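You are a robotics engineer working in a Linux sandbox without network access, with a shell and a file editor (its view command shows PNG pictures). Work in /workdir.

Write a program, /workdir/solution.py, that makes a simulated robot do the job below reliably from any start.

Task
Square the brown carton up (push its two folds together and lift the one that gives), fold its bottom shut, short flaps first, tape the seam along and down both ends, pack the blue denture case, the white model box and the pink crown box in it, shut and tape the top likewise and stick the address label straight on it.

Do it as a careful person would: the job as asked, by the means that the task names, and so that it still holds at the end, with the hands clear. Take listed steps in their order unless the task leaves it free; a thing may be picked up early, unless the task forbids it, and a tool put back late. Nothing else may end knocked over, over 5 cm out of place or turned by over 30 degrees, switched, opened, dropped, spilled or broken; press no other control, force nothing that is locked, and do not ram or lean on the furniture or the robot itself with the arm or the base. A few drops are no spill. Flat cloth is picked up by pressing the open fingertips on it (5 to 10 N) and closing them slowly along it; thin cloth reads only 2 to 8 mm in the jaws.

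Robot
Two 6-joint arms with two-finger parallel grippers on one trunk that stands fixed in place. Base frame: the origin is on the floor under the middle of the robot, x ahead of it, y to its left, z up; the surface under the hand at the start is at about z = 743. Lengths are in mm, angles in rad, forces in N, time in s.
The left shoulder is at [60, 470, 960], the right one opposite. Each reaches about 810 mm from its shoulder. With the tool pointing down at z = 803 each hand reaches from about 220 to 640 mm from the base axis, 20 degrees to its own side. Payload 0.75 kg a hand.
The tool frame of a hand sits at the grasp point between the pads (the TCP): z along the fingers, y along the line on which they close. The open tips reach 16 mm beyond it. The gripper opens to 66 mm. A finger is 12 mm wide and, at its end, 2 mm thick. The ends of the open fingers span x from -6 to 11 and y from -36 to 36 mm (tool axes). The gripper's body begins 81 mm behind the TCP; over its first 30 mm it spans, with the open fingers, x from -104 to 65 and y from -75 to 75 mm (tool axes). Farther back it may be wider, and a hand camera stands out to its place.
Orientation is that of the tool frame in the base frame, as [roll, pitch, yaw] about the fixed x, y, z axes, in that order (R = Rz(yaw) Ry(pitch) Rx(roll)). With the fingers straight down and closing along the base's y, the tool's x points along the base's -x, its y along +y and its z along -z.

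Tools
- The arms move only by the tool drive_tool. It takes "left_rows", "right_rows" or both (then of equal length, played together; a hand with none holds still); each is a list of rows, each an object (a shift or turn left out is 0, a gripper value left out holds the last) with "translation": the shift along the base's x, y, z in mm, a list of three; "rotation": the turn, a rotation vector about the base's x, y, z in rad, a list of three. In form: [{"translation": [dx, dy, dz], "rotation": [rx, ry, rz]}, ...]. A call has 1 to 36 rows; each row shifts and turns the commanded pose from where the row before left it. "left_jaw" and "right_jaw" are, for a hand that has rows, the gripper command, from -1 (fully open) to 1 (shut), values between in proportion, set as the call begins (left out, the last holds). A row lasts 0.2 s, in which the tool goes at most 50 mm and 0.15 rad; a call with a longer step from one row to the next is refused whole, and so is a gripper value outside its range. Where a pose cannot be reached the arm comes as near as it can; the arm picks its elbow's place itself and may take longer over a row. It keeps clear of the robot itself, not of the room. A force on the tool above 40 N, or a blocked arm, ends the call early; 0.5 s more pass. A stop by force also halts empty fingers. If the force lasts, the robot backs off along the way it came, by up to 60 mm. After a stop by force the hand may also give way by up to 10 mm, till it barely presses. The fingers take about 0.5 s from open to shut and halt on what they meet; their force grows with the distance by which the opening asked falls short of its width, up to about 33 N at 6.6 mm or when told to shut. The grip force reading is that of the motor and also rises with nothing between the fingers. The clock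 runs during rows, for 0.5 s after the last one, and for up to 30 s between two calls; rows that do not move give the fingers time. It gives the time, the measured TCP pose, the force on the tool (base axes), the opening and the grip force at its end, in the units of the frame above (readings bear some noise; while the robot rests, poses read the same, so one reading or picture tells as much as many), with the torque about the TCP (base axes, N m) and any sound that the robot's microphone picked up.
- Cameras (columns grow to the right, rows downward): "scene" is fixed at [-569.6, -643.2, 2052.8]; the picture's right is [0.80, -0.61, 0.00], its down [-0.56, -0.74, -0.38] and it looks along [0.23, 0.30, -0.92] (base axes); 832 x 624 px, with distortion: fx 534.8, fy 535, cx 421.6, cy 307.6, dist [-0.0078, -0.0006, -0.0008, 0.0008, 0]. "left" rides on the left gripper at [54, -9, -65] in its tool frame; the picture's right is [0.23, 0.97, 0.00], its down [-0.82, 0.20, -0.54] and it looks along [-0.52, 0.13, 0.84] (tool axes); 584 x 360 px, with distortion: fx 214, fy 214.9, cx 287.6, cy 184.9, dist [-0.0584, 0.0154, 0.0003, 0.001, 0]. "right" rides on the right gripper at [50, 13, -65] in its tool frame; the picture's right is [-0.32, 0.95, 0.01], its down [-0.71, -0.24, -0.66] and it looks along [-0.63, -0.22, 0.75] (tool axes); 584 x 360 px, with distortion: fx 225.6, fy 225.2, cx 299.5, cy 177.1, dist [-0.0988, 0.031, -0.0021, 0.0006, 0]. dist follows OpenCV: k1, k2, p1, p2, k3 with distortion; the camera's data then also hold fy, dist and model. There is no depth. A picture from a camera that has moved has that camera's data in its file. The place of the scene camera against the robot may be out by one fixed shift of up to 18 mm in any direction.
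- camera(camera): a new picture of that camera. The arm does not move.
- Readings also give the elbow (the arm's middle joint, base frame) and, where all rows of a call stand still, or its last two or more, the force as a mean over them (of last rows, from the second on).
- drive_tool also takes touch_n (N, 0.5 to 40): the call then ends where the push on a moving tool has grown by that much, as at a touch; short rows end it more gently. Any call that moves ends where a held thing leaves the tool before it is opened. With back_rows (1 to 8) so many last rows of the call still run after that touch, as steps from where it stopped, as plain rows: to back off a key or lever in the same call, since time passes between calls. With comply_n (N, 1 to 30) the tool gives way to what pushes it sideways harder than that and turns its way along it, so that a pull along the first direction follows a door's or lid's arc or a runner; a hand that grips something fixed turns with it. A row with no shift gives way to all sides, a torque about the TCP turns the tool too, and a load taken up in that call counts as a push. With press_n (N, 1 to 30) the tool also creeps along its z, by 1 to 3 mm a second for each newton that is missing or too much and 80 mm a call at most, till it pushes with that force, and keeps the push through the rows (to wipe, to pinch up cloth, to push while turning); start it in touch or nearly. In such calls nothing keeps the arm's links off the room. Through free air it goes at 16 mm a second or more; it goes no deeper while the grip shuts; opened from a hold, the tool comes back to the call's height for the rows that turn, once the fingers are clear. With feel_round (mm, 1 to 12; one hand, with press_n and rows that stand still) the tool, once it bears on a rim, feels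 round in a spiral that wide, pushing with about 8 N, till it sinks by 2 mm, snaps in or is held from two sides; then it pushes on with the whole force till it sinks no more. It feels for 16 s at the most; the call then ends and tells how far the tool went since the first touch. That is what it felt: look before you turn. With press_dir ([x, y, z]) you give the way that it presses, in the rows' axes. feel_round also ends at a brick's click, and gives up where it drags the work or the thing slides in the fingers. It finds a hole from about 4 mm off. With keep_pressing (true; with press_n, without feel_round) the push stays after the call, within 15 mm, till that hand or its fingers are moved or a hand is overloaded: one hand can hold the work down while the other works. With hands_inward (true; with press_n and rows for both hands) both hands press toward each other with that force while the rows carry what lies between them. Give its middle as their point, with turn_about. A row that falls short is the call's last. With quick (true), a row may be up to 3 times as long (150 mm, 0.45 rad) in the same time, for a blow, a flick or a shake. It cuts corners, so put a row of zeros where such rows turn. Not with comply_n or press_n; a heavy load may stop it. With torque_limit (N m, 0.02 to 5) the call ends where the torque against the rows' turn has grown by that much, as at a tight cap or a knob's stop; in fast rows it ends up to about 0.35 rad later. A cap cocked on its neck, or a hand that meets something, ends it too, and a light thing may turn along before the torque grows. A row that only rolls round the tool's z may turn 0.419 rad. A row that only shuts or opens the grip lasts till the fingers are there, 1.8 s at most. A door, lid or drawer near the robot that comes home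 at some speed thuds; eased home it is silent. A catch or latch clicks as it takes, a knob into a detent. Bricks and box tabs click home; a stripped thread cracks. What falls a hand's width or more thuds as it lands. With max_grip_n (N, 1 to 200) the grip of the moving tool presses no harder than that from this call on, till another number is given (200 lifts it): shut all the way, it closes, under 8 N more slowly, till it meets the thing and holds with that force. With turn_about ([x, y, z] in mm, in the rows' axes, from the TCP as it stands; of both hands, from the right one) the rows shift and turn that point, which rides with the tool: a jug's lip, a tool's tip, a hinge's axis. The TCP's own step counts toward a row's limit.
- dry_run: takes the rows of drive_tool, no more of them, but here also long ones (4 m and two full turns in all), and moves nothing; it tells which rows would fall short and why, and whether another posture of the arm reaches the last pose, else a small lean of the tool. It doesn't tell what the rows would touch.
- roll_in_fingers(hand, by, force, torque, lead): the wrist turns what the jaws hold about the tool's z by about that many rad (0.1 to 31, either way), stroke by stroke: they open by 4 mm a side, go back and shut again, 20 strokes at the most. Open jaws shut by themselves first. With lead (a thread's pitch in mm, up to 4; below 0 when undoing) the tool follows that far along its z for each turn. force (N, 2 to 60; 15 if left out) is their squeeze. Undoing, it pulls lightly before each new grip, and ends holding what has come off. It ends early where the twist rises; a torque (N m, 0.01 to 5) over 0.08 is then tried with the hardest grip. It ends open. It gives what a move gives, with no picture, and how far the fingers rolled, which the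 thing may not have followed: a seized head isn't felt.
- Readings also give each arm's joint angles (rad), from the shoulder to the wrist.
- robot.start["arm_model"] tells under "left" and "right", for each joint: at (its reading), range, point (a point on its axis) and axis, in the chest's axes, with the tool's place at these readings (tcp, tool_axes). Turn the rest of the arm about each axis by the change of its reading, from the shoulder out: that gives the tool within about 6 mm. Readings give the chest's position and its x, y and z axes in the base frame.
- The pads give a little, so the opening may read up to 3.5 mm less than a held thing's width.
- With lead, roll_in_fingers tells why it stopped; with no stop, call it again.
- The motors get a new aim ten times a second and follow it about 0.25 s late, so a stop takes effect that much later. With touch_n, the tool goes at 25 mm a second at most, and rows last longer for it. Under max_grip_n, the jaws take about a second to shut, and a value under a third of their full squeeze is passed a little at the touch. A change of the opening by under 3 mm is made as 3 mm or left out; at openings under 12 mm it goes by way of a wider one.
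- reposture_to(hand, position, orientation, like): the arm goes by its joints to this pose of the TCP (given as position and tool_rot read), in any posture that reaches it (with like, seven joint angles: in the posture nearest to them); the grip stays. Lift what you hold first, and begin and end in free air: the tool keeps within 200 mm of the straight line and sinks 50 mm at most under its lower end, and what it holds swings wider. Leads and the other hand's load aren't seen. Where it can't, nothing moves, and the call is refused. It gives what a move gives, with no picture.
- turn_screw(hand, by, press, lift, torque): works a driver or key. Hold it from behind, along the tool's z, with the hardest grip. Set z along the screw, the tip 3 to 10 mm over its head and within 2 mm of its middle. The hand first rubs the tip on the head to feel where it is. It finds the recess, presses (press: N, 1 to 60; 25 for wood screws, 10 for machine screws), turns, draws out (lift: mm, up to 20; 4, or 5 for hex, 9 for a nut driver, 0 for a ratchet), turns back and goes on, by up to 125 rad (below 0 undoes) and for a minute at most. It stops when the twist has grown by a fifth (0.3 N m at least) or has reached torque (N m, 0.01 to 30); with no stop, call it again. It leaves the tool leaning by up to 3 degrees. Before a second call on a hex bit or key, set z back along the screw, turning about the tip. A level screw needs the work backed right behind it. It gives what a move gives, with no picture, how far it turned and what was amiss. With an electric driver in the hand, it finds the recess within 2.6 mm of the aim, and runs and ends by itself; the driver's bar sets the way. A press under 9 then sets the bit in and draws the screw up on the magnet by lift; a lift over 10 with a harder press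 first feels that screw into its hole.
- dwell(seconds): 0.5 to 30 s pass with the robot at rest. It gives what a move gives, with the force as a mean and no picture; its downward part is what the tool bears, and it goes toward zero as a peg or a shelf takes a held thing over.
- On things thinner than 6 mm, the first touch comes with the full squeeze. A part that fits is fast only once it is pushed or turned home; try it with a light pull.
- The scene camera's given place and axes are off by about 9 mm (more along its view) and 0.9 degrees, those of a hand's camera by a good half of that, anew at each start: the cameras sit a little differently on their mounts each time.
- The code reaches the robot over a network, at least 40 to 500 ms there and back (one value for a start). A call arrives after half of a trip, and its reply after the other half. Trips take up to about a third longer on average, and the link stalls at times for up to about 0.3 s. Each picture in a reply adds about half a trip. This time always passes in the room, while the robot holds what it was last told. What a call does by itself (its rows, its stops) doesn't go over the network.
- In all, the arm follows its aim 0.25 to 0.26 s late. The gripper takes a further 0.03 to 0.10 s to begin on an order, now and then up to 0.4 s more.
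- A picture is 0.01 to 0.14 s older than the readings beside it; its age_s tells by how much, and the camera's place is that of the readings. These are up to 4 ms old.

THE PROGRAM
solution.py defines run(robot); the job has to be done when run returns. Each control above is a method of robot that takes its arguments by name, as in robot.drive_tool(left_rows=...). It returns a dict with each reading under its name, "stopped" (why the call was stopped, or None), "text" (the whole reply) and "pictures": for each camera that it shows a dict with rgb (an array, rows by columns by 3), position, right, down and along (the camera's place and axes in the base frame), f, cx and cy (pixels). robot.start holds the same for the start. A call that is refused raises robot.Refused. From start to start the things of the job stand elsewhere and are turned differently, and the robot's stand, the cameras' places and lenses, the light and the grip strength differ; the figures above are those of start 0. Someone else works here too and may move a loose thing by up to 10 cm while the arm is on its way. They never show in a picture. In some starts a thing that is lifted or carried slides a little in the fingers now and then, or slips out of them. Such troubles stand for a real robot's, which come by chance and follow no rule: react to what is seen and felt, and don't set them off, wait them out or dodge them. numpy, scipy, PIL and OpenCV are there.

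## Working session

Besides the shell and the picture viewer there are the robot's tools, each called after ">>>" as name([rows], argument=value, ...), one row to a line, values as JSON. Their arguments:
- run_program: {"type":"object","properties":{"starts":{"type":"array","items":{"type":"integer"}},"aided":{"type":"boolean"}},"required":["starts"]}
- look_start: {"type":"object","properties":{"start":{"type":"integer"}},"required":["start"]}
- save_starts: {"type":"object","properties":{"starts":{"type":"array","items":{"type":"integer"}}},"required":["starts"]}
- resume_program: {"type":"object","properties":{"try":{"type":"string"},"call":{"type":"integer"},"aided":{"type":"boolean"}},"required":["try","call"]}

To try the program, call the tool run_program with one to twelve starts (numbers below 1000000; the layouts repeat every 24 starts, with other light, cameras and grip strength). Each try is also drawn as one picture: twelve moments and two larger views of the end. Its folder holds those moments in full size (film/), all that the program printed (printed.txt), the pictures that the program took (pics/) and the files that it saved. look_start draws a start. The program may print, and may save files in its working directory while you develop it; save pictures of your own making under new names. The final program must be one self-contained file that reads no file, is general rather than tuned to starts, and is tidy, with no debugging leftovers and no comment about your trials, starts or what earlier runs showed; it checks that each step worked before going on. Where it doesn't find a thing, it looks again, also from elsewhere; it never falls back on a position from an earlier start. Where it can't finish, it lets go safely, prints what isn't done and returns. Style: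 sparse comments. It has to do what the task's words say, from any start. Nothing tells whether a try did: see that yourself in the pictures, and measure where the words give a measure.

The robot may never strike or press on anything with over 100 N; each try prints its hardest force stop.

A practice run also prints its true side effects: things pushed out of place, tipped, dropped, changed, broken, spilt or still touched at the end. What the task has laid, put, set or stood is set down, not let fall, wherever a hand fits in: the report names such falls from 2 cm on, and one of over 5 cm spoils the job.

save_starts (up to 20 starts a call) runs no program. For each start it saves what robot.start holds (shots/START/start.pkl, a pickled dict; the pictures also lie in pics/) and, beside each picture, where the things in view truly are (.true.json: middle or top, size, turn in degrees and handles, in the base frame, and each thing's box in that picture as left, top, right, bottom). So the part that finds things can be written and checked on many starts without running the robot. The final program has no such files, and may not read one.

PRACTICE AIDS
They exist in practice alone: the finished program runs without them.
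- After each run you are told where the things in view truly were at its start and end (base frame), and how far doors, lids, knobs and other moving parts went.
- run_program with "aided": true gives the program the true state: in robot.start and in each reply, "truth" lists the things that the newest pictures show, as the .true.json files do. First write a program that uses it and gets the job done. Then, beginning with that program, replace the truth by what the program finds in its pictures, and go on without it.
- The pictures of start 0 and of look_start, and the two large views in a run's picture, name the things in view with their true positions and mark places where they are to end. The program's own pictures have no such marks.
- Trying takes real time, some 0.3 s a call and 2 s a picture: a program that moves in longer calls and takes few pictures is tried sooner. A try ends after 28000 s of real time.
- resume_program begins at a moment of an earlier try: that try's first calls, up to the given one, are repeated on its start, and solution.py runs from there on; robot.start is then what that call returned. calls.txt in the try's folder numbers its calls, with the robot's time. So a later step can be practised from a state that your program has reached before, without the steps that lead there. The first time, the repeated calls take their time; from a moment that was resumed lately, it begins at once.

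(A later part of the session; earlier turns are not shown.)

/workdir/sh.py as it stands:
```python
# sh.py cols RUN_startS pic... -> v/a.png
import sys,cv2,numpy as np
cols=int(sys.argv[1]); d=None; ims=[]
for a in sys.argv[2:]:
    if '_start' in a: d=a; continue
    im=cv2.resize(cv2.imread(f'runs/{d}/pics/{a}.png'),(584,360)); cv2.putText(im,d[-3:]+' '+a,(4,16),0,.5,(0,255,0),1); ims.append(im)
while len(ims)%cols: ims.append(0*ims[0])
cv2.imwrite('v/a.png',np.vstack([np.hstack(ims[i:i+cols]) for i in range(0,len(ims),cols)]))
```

View /workdir/runs/096_start224/film.png

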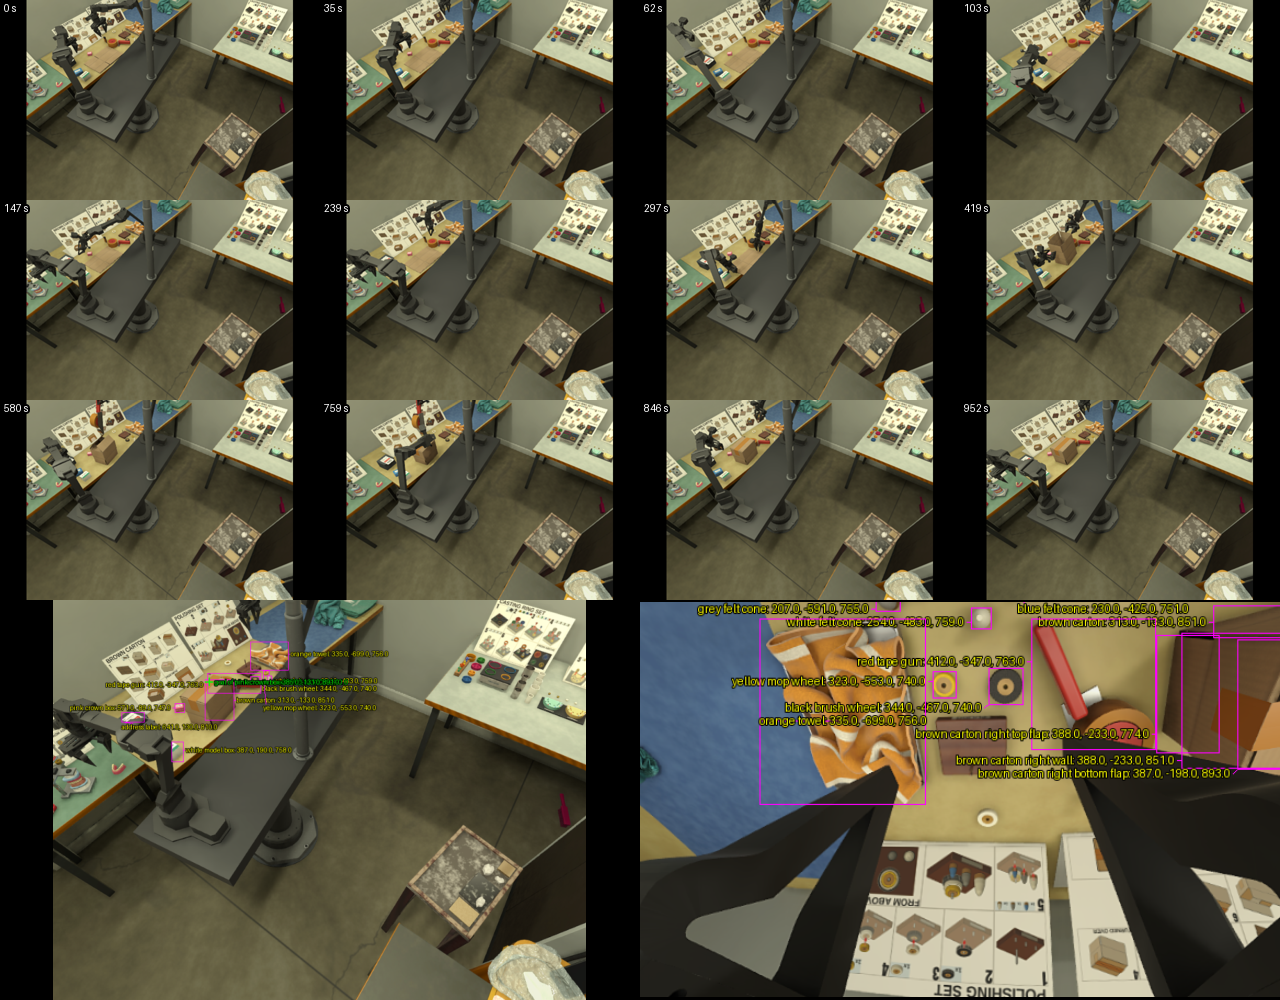

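View /workdir/runs/096_start226/film.png

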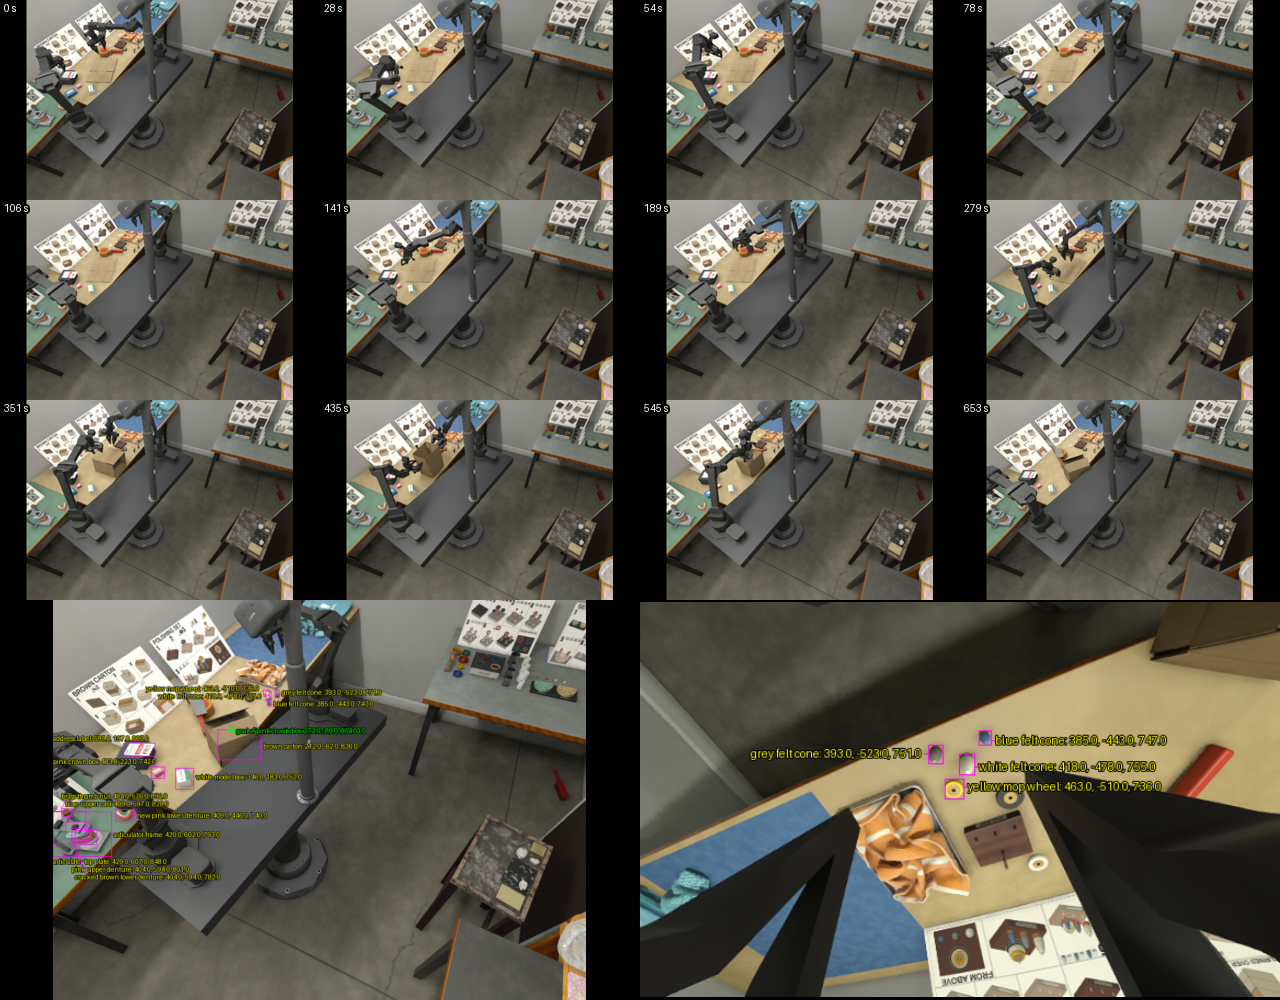

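View /workdir/runs/096_start229/film.png

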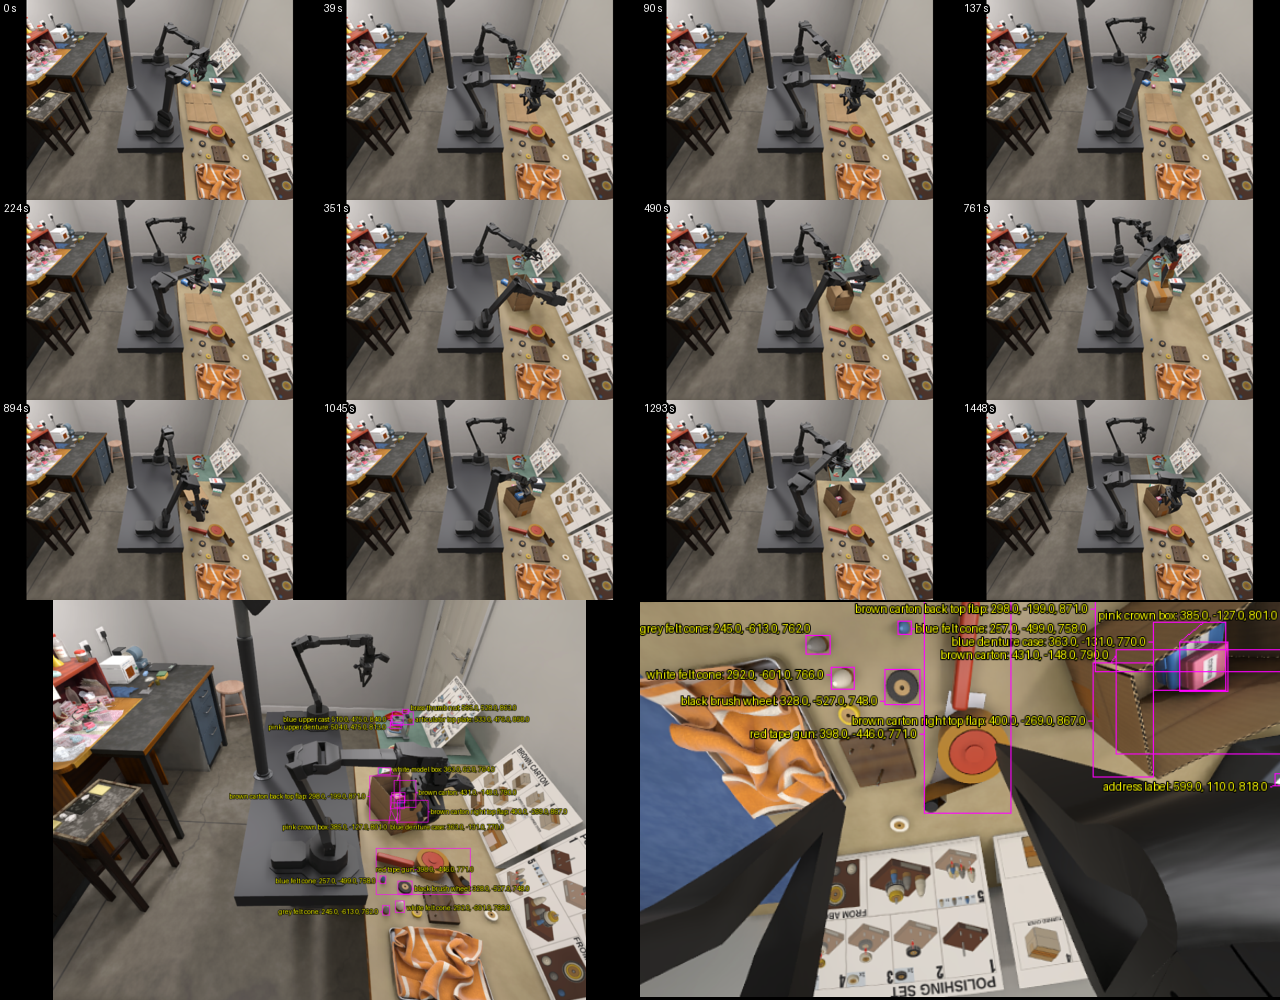

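```bash
cd /workdir && cat src/k_pack.py; cat dry.py dry2.sh; cat src/z_dev.py
```

```text
# ---------------------------------------------------------------- packing

SLOT, LEAN, DEPTH = 39, 13, 16


def entry_y(tilt):
    """How far past the carton's middle the fingertips must be for the hand's camera to clear the long flap."""
    return 107 * sind(tilt) + 63 * cosd(tilt) - 62


def box_grip(size, heading, pitch):
    """The hand on a box, in the box's frame."""
    length = size[heading % 180 // 90]
    ahead = np.clip(entry_y(pitch) + length / 2 - 58, 0, length / 2 - 15) if pitch < 35 else 16 - length / 3
    return Pose(R=rz(heading)) @ tip_at((ahead, 0, max(size[2] - DEPTH, 11)), pointing(pitch))


def picking_way(hand):
    return [hand.ahead(-60).raised(50), hand.ahead(-50).raised(15), hand.ahead(-18).raised(12), hand]


def edging_way(hand, width, side):
    """For a box nearly as wide as the jaws: one finger goes down first and nudges it clear of the other."""
    across, tip = side * hand.R[:, 1], Pose(hand @ (2.5, side * OPEN / 2, 16))
    leaning = tip @ Pose(R=Rotation.from_rotvec(rad(16) * np.cross(UP, across)).as_matrix()) @ tip.inv() @ hand
    return [pose.shifted(across * (out - (OPEN - width) / 2) + UP * up)
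            for pose, out, up in ((leaning, 8, 28), (leaning, 8, 7), (leaning, -1, 7), (hand, -3, 3), (hand, -3, 0))]


def box_load(size, grip):
    return carried(grip.inv(), np.column_stack([CORNERS * (size / 2 - 8) + UP * size[2] / 2, np.full(8, 12)]))


def box_width(size, grip):
    return abs(grip.R[:, 1]) @ size


class Packing(Bench):
    def __init__(self, robot):
        super().__init__(robot)
        self.packed, self.in_hand = {}, None

    def packing_way(self, box, arm, grip, slot, side):
        """The hand's way down between the flaps. The small box goes onto the low one."""
        base, low = frame(self.carton.x), self.boxes[0]
        tilt = np.clip(deg(np.arccos(-grip.R[2, 2])), 14, 28)
        x, support = SLOT * slot, 2 * BOARD
        if box is self.boxes[2]:
            x = np.clip(self.packed[low][0], -SLOT, SLOT) if low in self.packed else x
            support += low.x[6]
        y = side * entry_y(tilt)
        pose = lambda x, y, z, lean: tip_at((x, y, z), ry(-lean) @ pointing(tilt, 90 * side))
        corners = (pose(0, 0, 0, LEAN * slot) @ grip.inv() @ Block(Pose(UP * box.x[6] / 2), box.x[4:])).corners
        z, middle = max(support - corners[:, 2].min() - 2, 59 - tilt), -corners[:, 1].mean()
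        stops = ((10 * arm.side, middle, 218, 22 * arm.side), (10 * arm.side, middle, 170, 16 * arm.side),
                 (8 * arm.side, y + 3 * side, 130, 8 * arm.side), (14 * slot, y + 3 * side, z + 42, 2 * slot),
                 (x, y + 2 * side, z + 24, LEAN * slot), (x, y, z, LEAN * slot))
        return [base @ pose(*stop) for stop in stops]

    def grips(self, box, pitches):
        return [box_grip(box.x[4:], heading, pitch) for pitch in pitches for heading in range(0, 360, 90 if box.x[4] < 55 else 180)]

    def picking_margin(self, box, spot, arm, grip):
        load, arm.load, gap = arm.load, box_load(box.x[4:], grip), min(box_width(box.x[4:], grip) + 20, OPEN)
        margin = self.margin({arm: picking_way(spot @ grip)}, box.name, 'table', gap=gap)
        arm.load = load
        return min(margin, arm.plan([spot @ grip], self.things['table'], gap)[0] + 5)

    def plan_packing(self, box, spot):
        """The arm, grip, slot and side that get the box from the spot into the carton, and their margin."""
        taken = [np.sign(self.packed[other][0]) for other in self.boxes[:2] if other in self.packed]
        slots = (taken + [1])[:1] if box is self.boxes[2] else [slot for slot in (-1, 1) if slot not in taken]

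        def entry(arm, grip):
            return choose(itertools.product(slots, (1, -1)),
                          lambda how: self.margin({arm: self.packing_way(box, arm, grip, *how)}, 'carton'))

        (arm, grip), margin = choose(
            ((arm, grip) for grip in self.grips(box, (22, 16, 28, 10, 34, 3)) for arm in self.arms),
            lambda o: m - 50 if (m := self.picking_margin(box, spot, *o)) < 0 else min(m, entry(*o)[1]))
        return (arm, grip, *entry(arm, grip)[0]), margin

    def plan_fetching(self, box):
        """The arms and grips with which the box can be picked up at all, the best first."""
        options = [(min(self.picking_margin(box, frame(box.x), arm, grip), 8) - 5 * (grip.R[2, 2] > -0.8), arm, grip)
                   for grip in self.grips(box, (10, 0, 22, 33, -12, 45, 55, 65)) for arm in self.arms]
        return sorted(options, key=lambda option: -option[0])

    def pick_up(self, box, arm, grip):
        way = lambda: picking_way(frame(box.x) @ grip)
        self.reach({arm: way()}, OPEN)
        for stop in (1, 2):
            self.move({arm: way()[stop]}, 20)
            self.settle(arm, within=(3, 1)[stop - 1])
            self.confirm(box, arm)
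        down, width = way()[3:], box_width(box.x[4:], grip)
        if width > OPEN - 12:
            ways = (edging_way(down[0], width, side) for side in (1, -1))
            edging, margin = choose(ways, lambda poses: self.margin({arm: poses}, box.name, 'table'), 12)
            down = edging if margin > 0 else down
        elif width < OPEN - 24:
            self.jaws({arm: width + 20}, 1)
        for pose in down:
            self.move({arm: pose}, 6, hold=1)
            if arm.lag[2] < -7:
                raise Failed(f'a finger has landed on the {box.name}')
            self.settle(arm, within=2.5, tries=1)
        self.jaws({arm: 0}, 6, max_grip_n=15)
        trace('picked', box.name, arm.name, box.x[4:].round(), arm.width, len(down))
        if abs(arm.width - width) > 6:
            self.jaws({arm: OPEN})
            raise Failed(f'the fingers have missed the {box.name}')
        del self.things[box.name]
        arm.load, arm.least_width, self.in_hand = box_load(box.x[4:], grip), 15, (box, arm, grip)
        self.move({arm: way()[2::-1]}, 15)

    def set_down(self, way):
        """Carries the box along the way, lets go and comes back."""
        box, arm, grip = self.in_hand
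        self.reach({arm: way})
        for part in (way[:1], way[1:-3], way[-3:-1]):
            self.move({arm: part}, 14)
            if norm(arm.lag) > 12:
                self.move({arm: way[0]}, 14)
                raise Failed(f'the {box.name} is held up on its way down')
            self.settle(arm, within=2, tries=2)
        self.move({arm: way[-1]}, 4, hold=1)
        lies = arm.pose @ grip.inv()
        box.x = changed(box.x, range(4), (*lies.p, lies.yaw))
        self.in_hand = None
        arm.unload()
        self.jaws({arm: min(arm.width + 14, OPEN)}, max_grip_n=200)
        self.move({arm: way[-2::-1]}, 12)

    def set_on_table(self, spot):
        box, _, grip = self.in_hand
        self.set_down(picking_way((spot @ grip).raised(-1)))
        self.put(box, changed(box.x, 2, self.floor))

    def bring_near(self, box):
        packer = self.left if distance(self.left, self.carton.x[:3]) < 595 else self.right
        self.move_box(box, packer, self.things['carton'], lambda spot: self.plan_packing(box, spot)[1])

    def move_box(self, box, taker, keep_off, later):
        """Moves a box to a free spot on the table, within the taker's reach and with a margin for what comes later."""
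        def cost(placed, yaw):
            outline = placed(rim_points(*box.x[4:6] / 2))
            far = [distance(arm, placed(NONE)[:, 0]) for arm in (options[0][0], taker)]
            return (beyond(np.max(far, axis=0), 540, 50) + beyond(-self.table_room(outline).min(1), -15, 5)
                    + beyond(-self.elbow_room(outline, box.name).min(1), -25, 8) + norm(outline.mean(1) - box.x[:3], axis=1) / 1500
                    + beyond(-clearance(np.insert(placed(UP * 50), 3, 0, -1), keep_off), -110, 20))

        options = sorted(self.plan_fetching(box), key=lambda option: (option[1] is not taker) - option[0])
        if options[0][0] < -10:
            raise Failed(f'the {box.name} is out of reach')
        options = [option[1:] for option in options[:6] if option[0] >= min(options[0][0] - 2, 5)]
        carrier = lambda spot: choose(options, lambda option: self.picking_margin(box, spot, *option))
        spots = (spot for spot in self.spots(cost, range(0, 360, 20), 25) if self.table_room(spot.p[None])[0] > 25)
        spot, _ = choose(spots, lambda s: m - 150 if (m := carrier(s)[1]) < 0 else min(m, later(s)), 8, 150)
        arm, grip = carrier(spot)[0]
        trace('pack', 'relay', box.name[:5], arm.name, round(deg(np.arccos(-grip.R[2, 2]))), spot.p[:2], round(_))
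        self.station(self.other(arm))
        self.pick_up(box, arm, grip)
        self.set_on_table(spot)
        self.locate(box, [arm])

    def look_inside(self, box):
        """Notes the box as packed if it is seen to lie in the carton."""
        base, views = frame(self.carton.x), []
        peeks = lambda arm, side: [base @ tip_at((x, 8 * side, 150), ry(-16 * arm.side) @ pointing(0, 90 * side)) for x in (-20, 20)]
        arms = sorted(self.arms, key=lambda arm: norm(arm.pose.p - base.p))
        (arm, side), _ = choose(itertools.product(arms, (1, -1)), lambda o: self.margin({o[0]: peeks(*o)}, 'carton'))
        for pose in peeks(arm, side):
            self.reach({arm: [pose]}, OPEN)
            views += self.pictures(arm)
        for support in [0] + [other.x[6] for other in self.packed if box is self.boxes[2]]:
            x, share = box.find(views, (base.p - 110, base.p + 110), self.floor + 7 + support)
            place = base.inv() @ x[:3]
            trace('inside', box.name, place.round(), round(share, 2))
            if share > SURE and (abs(place[:2]) < (85, 60)).all():
                self.packed[box] = place
                break
        self.lift(70, arm)

    def put_back(self, box):
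        if self.in_hand and self.in_hand[0] is box and len(self.in_hand[1].load):
            self.attempt(lambda: self.set_on_table(frame(box.x)))

    def recover(self, box):
        """Puts back a box that is still in the hand, or finds out where it has got to."""
        self.put_back(box)
        self.in_hand = None
        self.locate_carton()
        if box.name not in self.things:
            box.tumbled = True
            if not self.carton.lying:
                self.look_inside(box)
        if box not in self.packed:
            self.search(box)

    def pack_box(self, box, arm, grip, slot, side):
        self.locate_carton()
        self.station(self.other(arm))
        self.pick_up(box, arm, grip)
        self.set_down(self.packing_way(box, arm, grip, slot, side))
        self.look_inside(box)
        if box not in self.packed:
            raise Failed(f'the {box.name} is not to be seen in the carton')

    def pack(self):
        moved = []
        for _ in range(14):
            ready = [box for box in self.boxes if box not in self.packed]
            if not ready:
                return
            if ready[1:] and (ready[0] is self.boxes[0] or self.plan_fetching(ready[0])[0][0] >= 4):
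                del ready[-1]
            (box, (plan, _)), margin = choose(((b, self.plan_packing(b, frame(b.x))) for b in ready),
                                              lambda o: o[1][1] + 6 * moved.count(o[0]), 4)
            trace('pack', box.name[:5], plan[0].name, round(deg(np.arccos(-plan[1].R[2, 2]))), *plan[2:], round(margin))
            if margin < 4:
                box = choose(ready, lambda b: self.plan_fetching(b)[0][0], 4)[0]
                moved.append(box)
            if not self.attempt(lambda: self.pack_box(box, *plan) if margin >= 4 else self.bring_near(box)):
                self.recover(box)
        raise Failed('the boxes do not get into the carton')

"""kinematic dry run from data/jN.pkl (or a run state): dry.py 'steps' N|path ..."""
exec(open('/workdir/t1.py').read())
def where(): return [f'{f.name}:{f.lineno}' for f in traceback.extract_stack() if f.filename[-12:-3].strip('/') and '/src/' in f.filename and 'b_arm' not in f.filename and 'z_dev' not in f.filename][-2:]
class Fake:
    class Refused(Exception): pass
    rows=calls=pics=0
def arrive(a,q): a.goal_q=q; a.raw_q=q-a.offset; a.raw=a.fk(a.raw_q); a.width=a.gap
def play(self,tracks,pushes=None,gaps=None,hold=0,**o):
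    n=max([len(t) for t in tracks.values()]+[0]); at=lambda a,i:(tracks.get(a) or [a.goal_q])[min(i,len(tracks.get(a) or [0])-1)]; Fake.rows+=n+hold+2.5; Fake.calls+=1
    for a,v in (gaps or {}).items(): a.gap=a.width=v
    cl=[clearance(self.left.balls(at(self.left,i)),[self.right.balls(at(self.right,i))]) for i in range(0,n,2)]
    if cl and min(cl)<4: print('    arms %.0f'%min(cl),where())
    for a,t in tracks.items():
        if not t: continue
        r=[a.room(q) for q in t]; i=int(np.argmin(r)); j=abs(np.diff([a.goal_q]+t,axis=0)).max(); w=min(abs(q[4]) for q in t)
        if r[i]<.02 or j>.65 or w<.12 and not o.get('hop'): print('   ',a.name,'room %.2f jump %.2f wrist %.2f'%(r[i],j,w),deg(t[i]).round(),where())
        B=[a.balls(q) for q in t[::-2]]
        for name,th in self.things.items():
            if name not in('carton',) and th and (c:=clearance(B,th).min())<-9 and '-c' in sys.argv: print('   ',a.name,name,round(c),where())
        arrive(a,t[-1])
    return True
Rig.play=play; Rig.hop=lambda s,a,q:play(s,{a:between(a.goal_q,q)},hop=1)
def pictures(s,*arms): Fake.pics+=len(arms); return [None]*len(arms)
Bench.pictures=pictures
for c in (Carton,Box,Gun,Label): c.find=lambda s,*a:(s.x,1)
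if os.path.exists('/workdir/dry_more.py'): exec(open('/workdir/dry_more.py').read())
if '-v' not in sys.argv: trace=lambda *a:a[0] in('turn to','label','trouble','gun room')+('pack',)*('-p' in sys.argv) and print('  ',*a)
for s in sys.argv[2:]:
    if s[0]=='-': continue
    job=undump(f'data/j{s}.pkl') if s.isdigit() else undump(f'runs/{s}.pkl')[0]; job.robot=Fake; t=time.process_time(); Fake.rows=Fake.calls=Fake.pics=0
    for a in job.arms: arrive(a,a.goal_q)
    try:
        for step in sys.argv[1].split(): eval('job.'+step+'()'*('(' not in step))
    except Failed as e: print('   FAILED',step,e,[f.name+':%d'%f.lineno for f in traceback.extract_tb(e.__traceback__)[2:]])
    print(s,'sim %.0fs calls %d pics %d cpu %.1f'%(Fake.rows*.2,Fake.calls,Fake.pics,time.process_time()-t))
#!/bin/bash
# dry2.sh 'steps' [flags]: all 24 layouts on two CPUs
cd /workdir; export OMP_NUM_THREADS=1; s="$1"; shift
python3 dry.py "$s" $(seq 0 11) "$@" > /tmp/d1 2>&1 & python3 dry.py "$s" $(seq 12 23) "$@" > /tmp/d2 2>&1; wait
cat /tmp/d1 /tmp/d2 | sed -E 's/ +/ /g; s/ calls.*cpu/ cpu/; s/left/L/g; s/right/R/g; s/turn to|pack |\. ?/ /g; s/[][]//g; s/ +/ /g' | awk '/^[0-9]+ sim/{print $0 b; b=""; next}{b=b " |" $0} END{print b}'
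import pickle, time, os, sys, traceback
np.set_printoptions(precision=1, suppress=True, linewidth=170)
class Spy:
    def __init__(s, robot, n=0, T=None):
        s.r = robot; s.start = robot.start; s.Refused = robot.Refused; s.n = n; s.T = T or {}; s.now = {}; s.fresh = set(); s.t0 = time.time()
        s.note(robot.start); s.last = robot.start; s.file = open('log.txt', 'w')
    def note(s, o):
        if o.get('truth') is not None:
            s.now = {t['name']: t for t in o['truth']}; s.T.update(s.now); s.fresh |= set(s.now)
    def log(s, *a): print('#%d' % s.n, *a, file=s.file, flush=True)
    def __getattr__(s, name):
        if name.startswith('__'): raise AttributeError(name)
        def f(**kw):
            s.n += 1
            try: o = getattr(s.r, name)(**kw)
            except s.Refused as e:
                s.log('REFUSED', name, e); raise
            s.note(o)
            if name in ('drive_tool', 'reposture_to'):
                s.last = o; s.fresh = set()
                extra = [l for l in o['text'].split('\n') if l and not l.startswith(('left_', 'right_', 'left joints', 'right joints', 'chest', 'time', 'stops so far'))]
                if extra: s.log('  ', ' | '.join(extra)[:200])
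            return o
        return f
    def state(s):
        out = []
        for n, t in s.now.items():
            if 'carton' in n and 'leaflet' not in n and 'inside' not in n and t.get('size', [0])[0] < 250:
                n = ''.join('k' if w == 'back' else w[0] for w in n.split()[2:] if w != 'flap') or 'C'
                if n in ('kw', 'rw') or abs(t.get('now', 9)) < 2: continue
                out.append('%s=%d' % (n, t['now']) if 'now' in t else '%s=%s y%d t%d' % (n, [int(v) for v in t['centre']], t['yaw'], t['tilt']))
        return ' '.join(sorted(out))
class Pk(pickle.Pickler):
    def persistent_id(s, o):
        if isinstance(o, type) and globals().get(o.__name__) is o and o is not Rotation: return o.__name__
        if isinstance(o, Spy): return '@robot'
class Un(pickle.Unpickler):
    def persistent_load(s, n): return globals().get('spy') if n == '@robot' else globals()[n]
def dump(o, name):
    with open(name, 'wb') as f: Pk(f, 4).dump(o)
def undump(name):
    o = Un(open(name, 'rb')).load(); job = o[0] if isinstance(o, tuple) else o
    if isinstance(job, Job) and not hasattr(job, 'gun_home'):
        job.gun_home, job.in_hand = job.gun.x, None; job.packed = {b: vec(39 * s, 0, 0) for b, s in getattr(job, 'packed', {}).items()}
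        for a in job.arms: a.least_width = -1
        for b, (s, r, p, d) in zip(job.boxes, (((83,57,38),8,(.625,.425,0),(3,4,2)),((78,54,46),0,(1,.3,.35),0),((45,37,25),4.5,(.74,.415,0),(0,1,2)))):
            b.size, b.radius, b.patch, b.tumbled, b.upright = vec(*s), r, p, False, True; b.x[4:] += d
    if isinstance(job, Job) and job.gun.x is not None and len(job.gun.x) == 4:
        job.gun.x = vec(*job.gun.x, 0, 0); job.gun_home = job.gun.x if job.gun_home is None else vec(*job.gun_home[:4], 0, 0)
        if hasattr(job, 'held'): job.held.x = job.held.x - vec(0, 0, 4 * ('x' in job.held.__dict__), 0, 0, 0)
    if isinstance(job, Job):
        for a in job.arms: a.__dict__.setdefault('adrift', False)
    return o
def trace(*a):
    if 'spy' not in globals(): return print(*a)
    if a[0] == 'bare': a = ('bare', *['%d..%d' % (g[0], g[-1]) for g in np.split(a[1], np.flatnonzero(np.diff(a[1]) > 4) + 1) if len(g)])
    spy.log('>', *a)
    if a[0] == 'FAILED': print(spy.n, *a)
View.__getstate__ = lambda s: {k: v for k, v in s.__dict__.items() if k not in ('tone', 'lines', 'features')}
def instrument():
    acc, pic = Bench.accept, Bench.pictures
    def accept(s, thing, x, score):
        if s.space is not None or score < .5: trace('see', thing.name.split()[0], ' '.join('%.0f' % v for v in x), '%.2f' % score, spy.state() if thing is s.carton else [(t['centre'], t['yaw']) for n, t in spy.now.items() if n.endswith(thing.name)])
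        return acc(s, thing, x, score)
    def pictures(s, *arms):
        v = pic(s, *arms); spy.now = {k: spy.T[k] for k in spy.fresh}
        if s.space is not None: dump((s, v, spy.now), 'v%d.pkl' % spy.n)
        return v
    note0 = Rig.note; map0 = Bench.map_table
    Bench.map_table = lambda s, views: (dump((s, views, spy.T, None), 'views.pkl'), map0(s, views))
    def note(s, reply, moved):
        goals = {a: a.goal for a in moved}; push = {a: a.push for a in moved}; ok = note0(s, reply, moved)
        if moved and s.space is not None:
            C = frame(s.carton.x) if s.carton.lying else s.carton.rim; I = lambda v: ','.join('%.0f' % k for k in v)
            at = [f for f in traceback.extract_stack() if f.name not in Rig.__dict__ and f.name[0] != '<'][-1]
            spy.log('%s:%d' % (at.name, at.lineno), *['%s tip %s lag %s push %s F %s w%.0f' % (a.name[0].upper(), I(C.inv() @ (a.pose @ (2.5, 0, 16))), I(C.R.T @ (goals[a].p - a.pose.p)), I(C.R.T @ push[a]), I(C.R.T @ a.force), a.width) for a in moved])
        return ok
    Bench.accept, Bench.pictures, Rig.note = accept, pictures, note
    guide0 = Taping.guide
    def guide(s, rim, stops, *a, **k):
        heard = guide0(s, rim, stops, *a, **k)
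        g, w = spy.now.get('red tape gun'), spy.now.get('brown carton') or spy.T.get('brown carton')
        if g and w and stops[-1] is not SHOWN:
            n = rz(w['yaw'])[:, 1]; n = n * np.sign(n @ rim.R[:, 1]); mid = vec(*w['centre']); mid = mid - n * 72 * np.sign((mid - rim.p) @ n)
            c, h = (vec(*g['centre']) - mid) @ n, (vec(*g['handles'][0]) - mid) @ n
            model = s.carton.rim.inv() @ (s.right.pose @ s.held.grip(s.held.x).inv())
            e = np.cross(n, UP); cx, hx = (vec(*g['centre']) - mid) @ e, (vec(*g['handles'][0]) - mid) @ e
            a = np.arctan2(cx - hx, g['handles'][0][2] - g['centre'][2]) + np.arctan2(17, 93)
            heard_ = 'x %.0f z %.0f ' % (cx + 143 * np.sin(a) + 53 * np.cos(a), g['centre'][2] - w['centre'][2] - 45.5 - 143 * np.cos(a) + 53 * np.sin(a))
            spy.log('> roller', np.round(stops[-1]).astype(int), 'aim %.0f model %.0f true y %.0f tilt %d w %.1f' % ((s.carton.rim.inv() @ rim.p)[1], model.p[1], c + (c - h) * 1.54, g['tilt'], s.right.width), true_grip(s)[5:14], heard_, heard[7:])
        return heard
    Taping.guide = guide
def dev(robot, steps, state=None):
    global spy
    spy = Spy(robot); instrument()
    if state: job, spy.n, spy.T = undump('/workdir/runs/%s.pkl' % state)
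    else: job = Job(spy)
    for step in steps.split():
        try: eval('job.' + step + '()' * ('(' not in step))
        except Failed as e: trace('FAILED', step, e, [f.name + ':%d' % f.lineno for f in traceback.extract_tb(e.__traceback__)[2:]]); dump((job, spy.n, spy.T), 'fail.pkl'); break
        dump((job, spy.n, spy.T), '%d.pkl' % spy.n); trace('==', step, 'cpu %.0f' % time.process_time())
    return job
def true_grip(job):
    t = spy.now.get('red tape gun') if 'spy' in globals() else None
    if not t: return ''
    c, h = job.right.pose.inv() @ vec(*t['centre']), job.right.pose.inv() @ vec(*t['handles'][0]); d = c - h
    return 'true swing %.0f pry %.0f h %s' % (deg(np.arctan2(d[2], -d[0])), deg(np.arcsin(d[1] / norm(d)) - np.arctan2(17, 93)), h.round())
```

```bash
cd /workdir && python3 sh.py 3 096_start226 307_left 308_right 327_left 328_right 332_right 335_right 352_right 355_right 361_left 362_right 366_left 367_right && sed -n '270,340p' runs/096_start226/calls.txt | tr '\n' ';'
```

```text
270 533.1 s drive_tool;271 534.4 s drive_tool;272 536.0 s drive_tool;273 537.1 s drive_tool;274 538.2 s drive_tool;275 539.4 s drive_tool;276 540.7 s drive_tool;277 541.9 s drive_tool;278 543.2 s drive_tool;279 544.3 s drive_tool;280 545.4 s drive_tool;281 547.2 s drive_tool;282 548.5 s drive_tool;283 551.0 s drive_tool;284 555.4 s drive_tool;285 556.6 s dwell;286 556.8 s camera;287 557.4 s camera;288 563.4 s drive_tool;289 564.5 s drive_tool;290 565.7 s dwell;291 565.9 s camera;292 567.1 s drive_tool;293 568.3 s dwell;294 568.5 s camera;295 569.6 s drive_tool;296 570.5 s drive_tool;297 571.8 s drive_tool;298 572.8 s drive_tool;299 574.7 s drive_tool;300 577.8 s drive_tool;301 581.7 s drive_tool;302 583.5 s drive_tool;303 588.0 s drive_tool;304 590.7 s drive_tool;305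 592.4 s drive_tool;306 594.4 s drive_tool;307 597.4 s drive_tool;308 598.3 s reposture_to;309 599.5 s dwell;310 599.7 s camera;311 602.6 s drive_tool;312 603.8 s dwell;313 604.0 s camera;314 609.0 s drive_tool;315 612.9 s drive_tool;316 613.9 s reposture_to;317 615.1 s dwell;318 615.3 s camera;319 615.6 s camera;320 620.4 s drive_tool;321 623.5 s drive_tool;322 624.7 s dwell;323 624.9 s camera;324 625.2 s camera;325 632.4 s drive_tool;326 636.4 s drive_tool;327 637.6 s dwell;328 637.8 s camera;329 638.1 s camera;330 647.7 s drive_tool;331 651.5 s drive_tool;332 653.0 s drive_tool;
```

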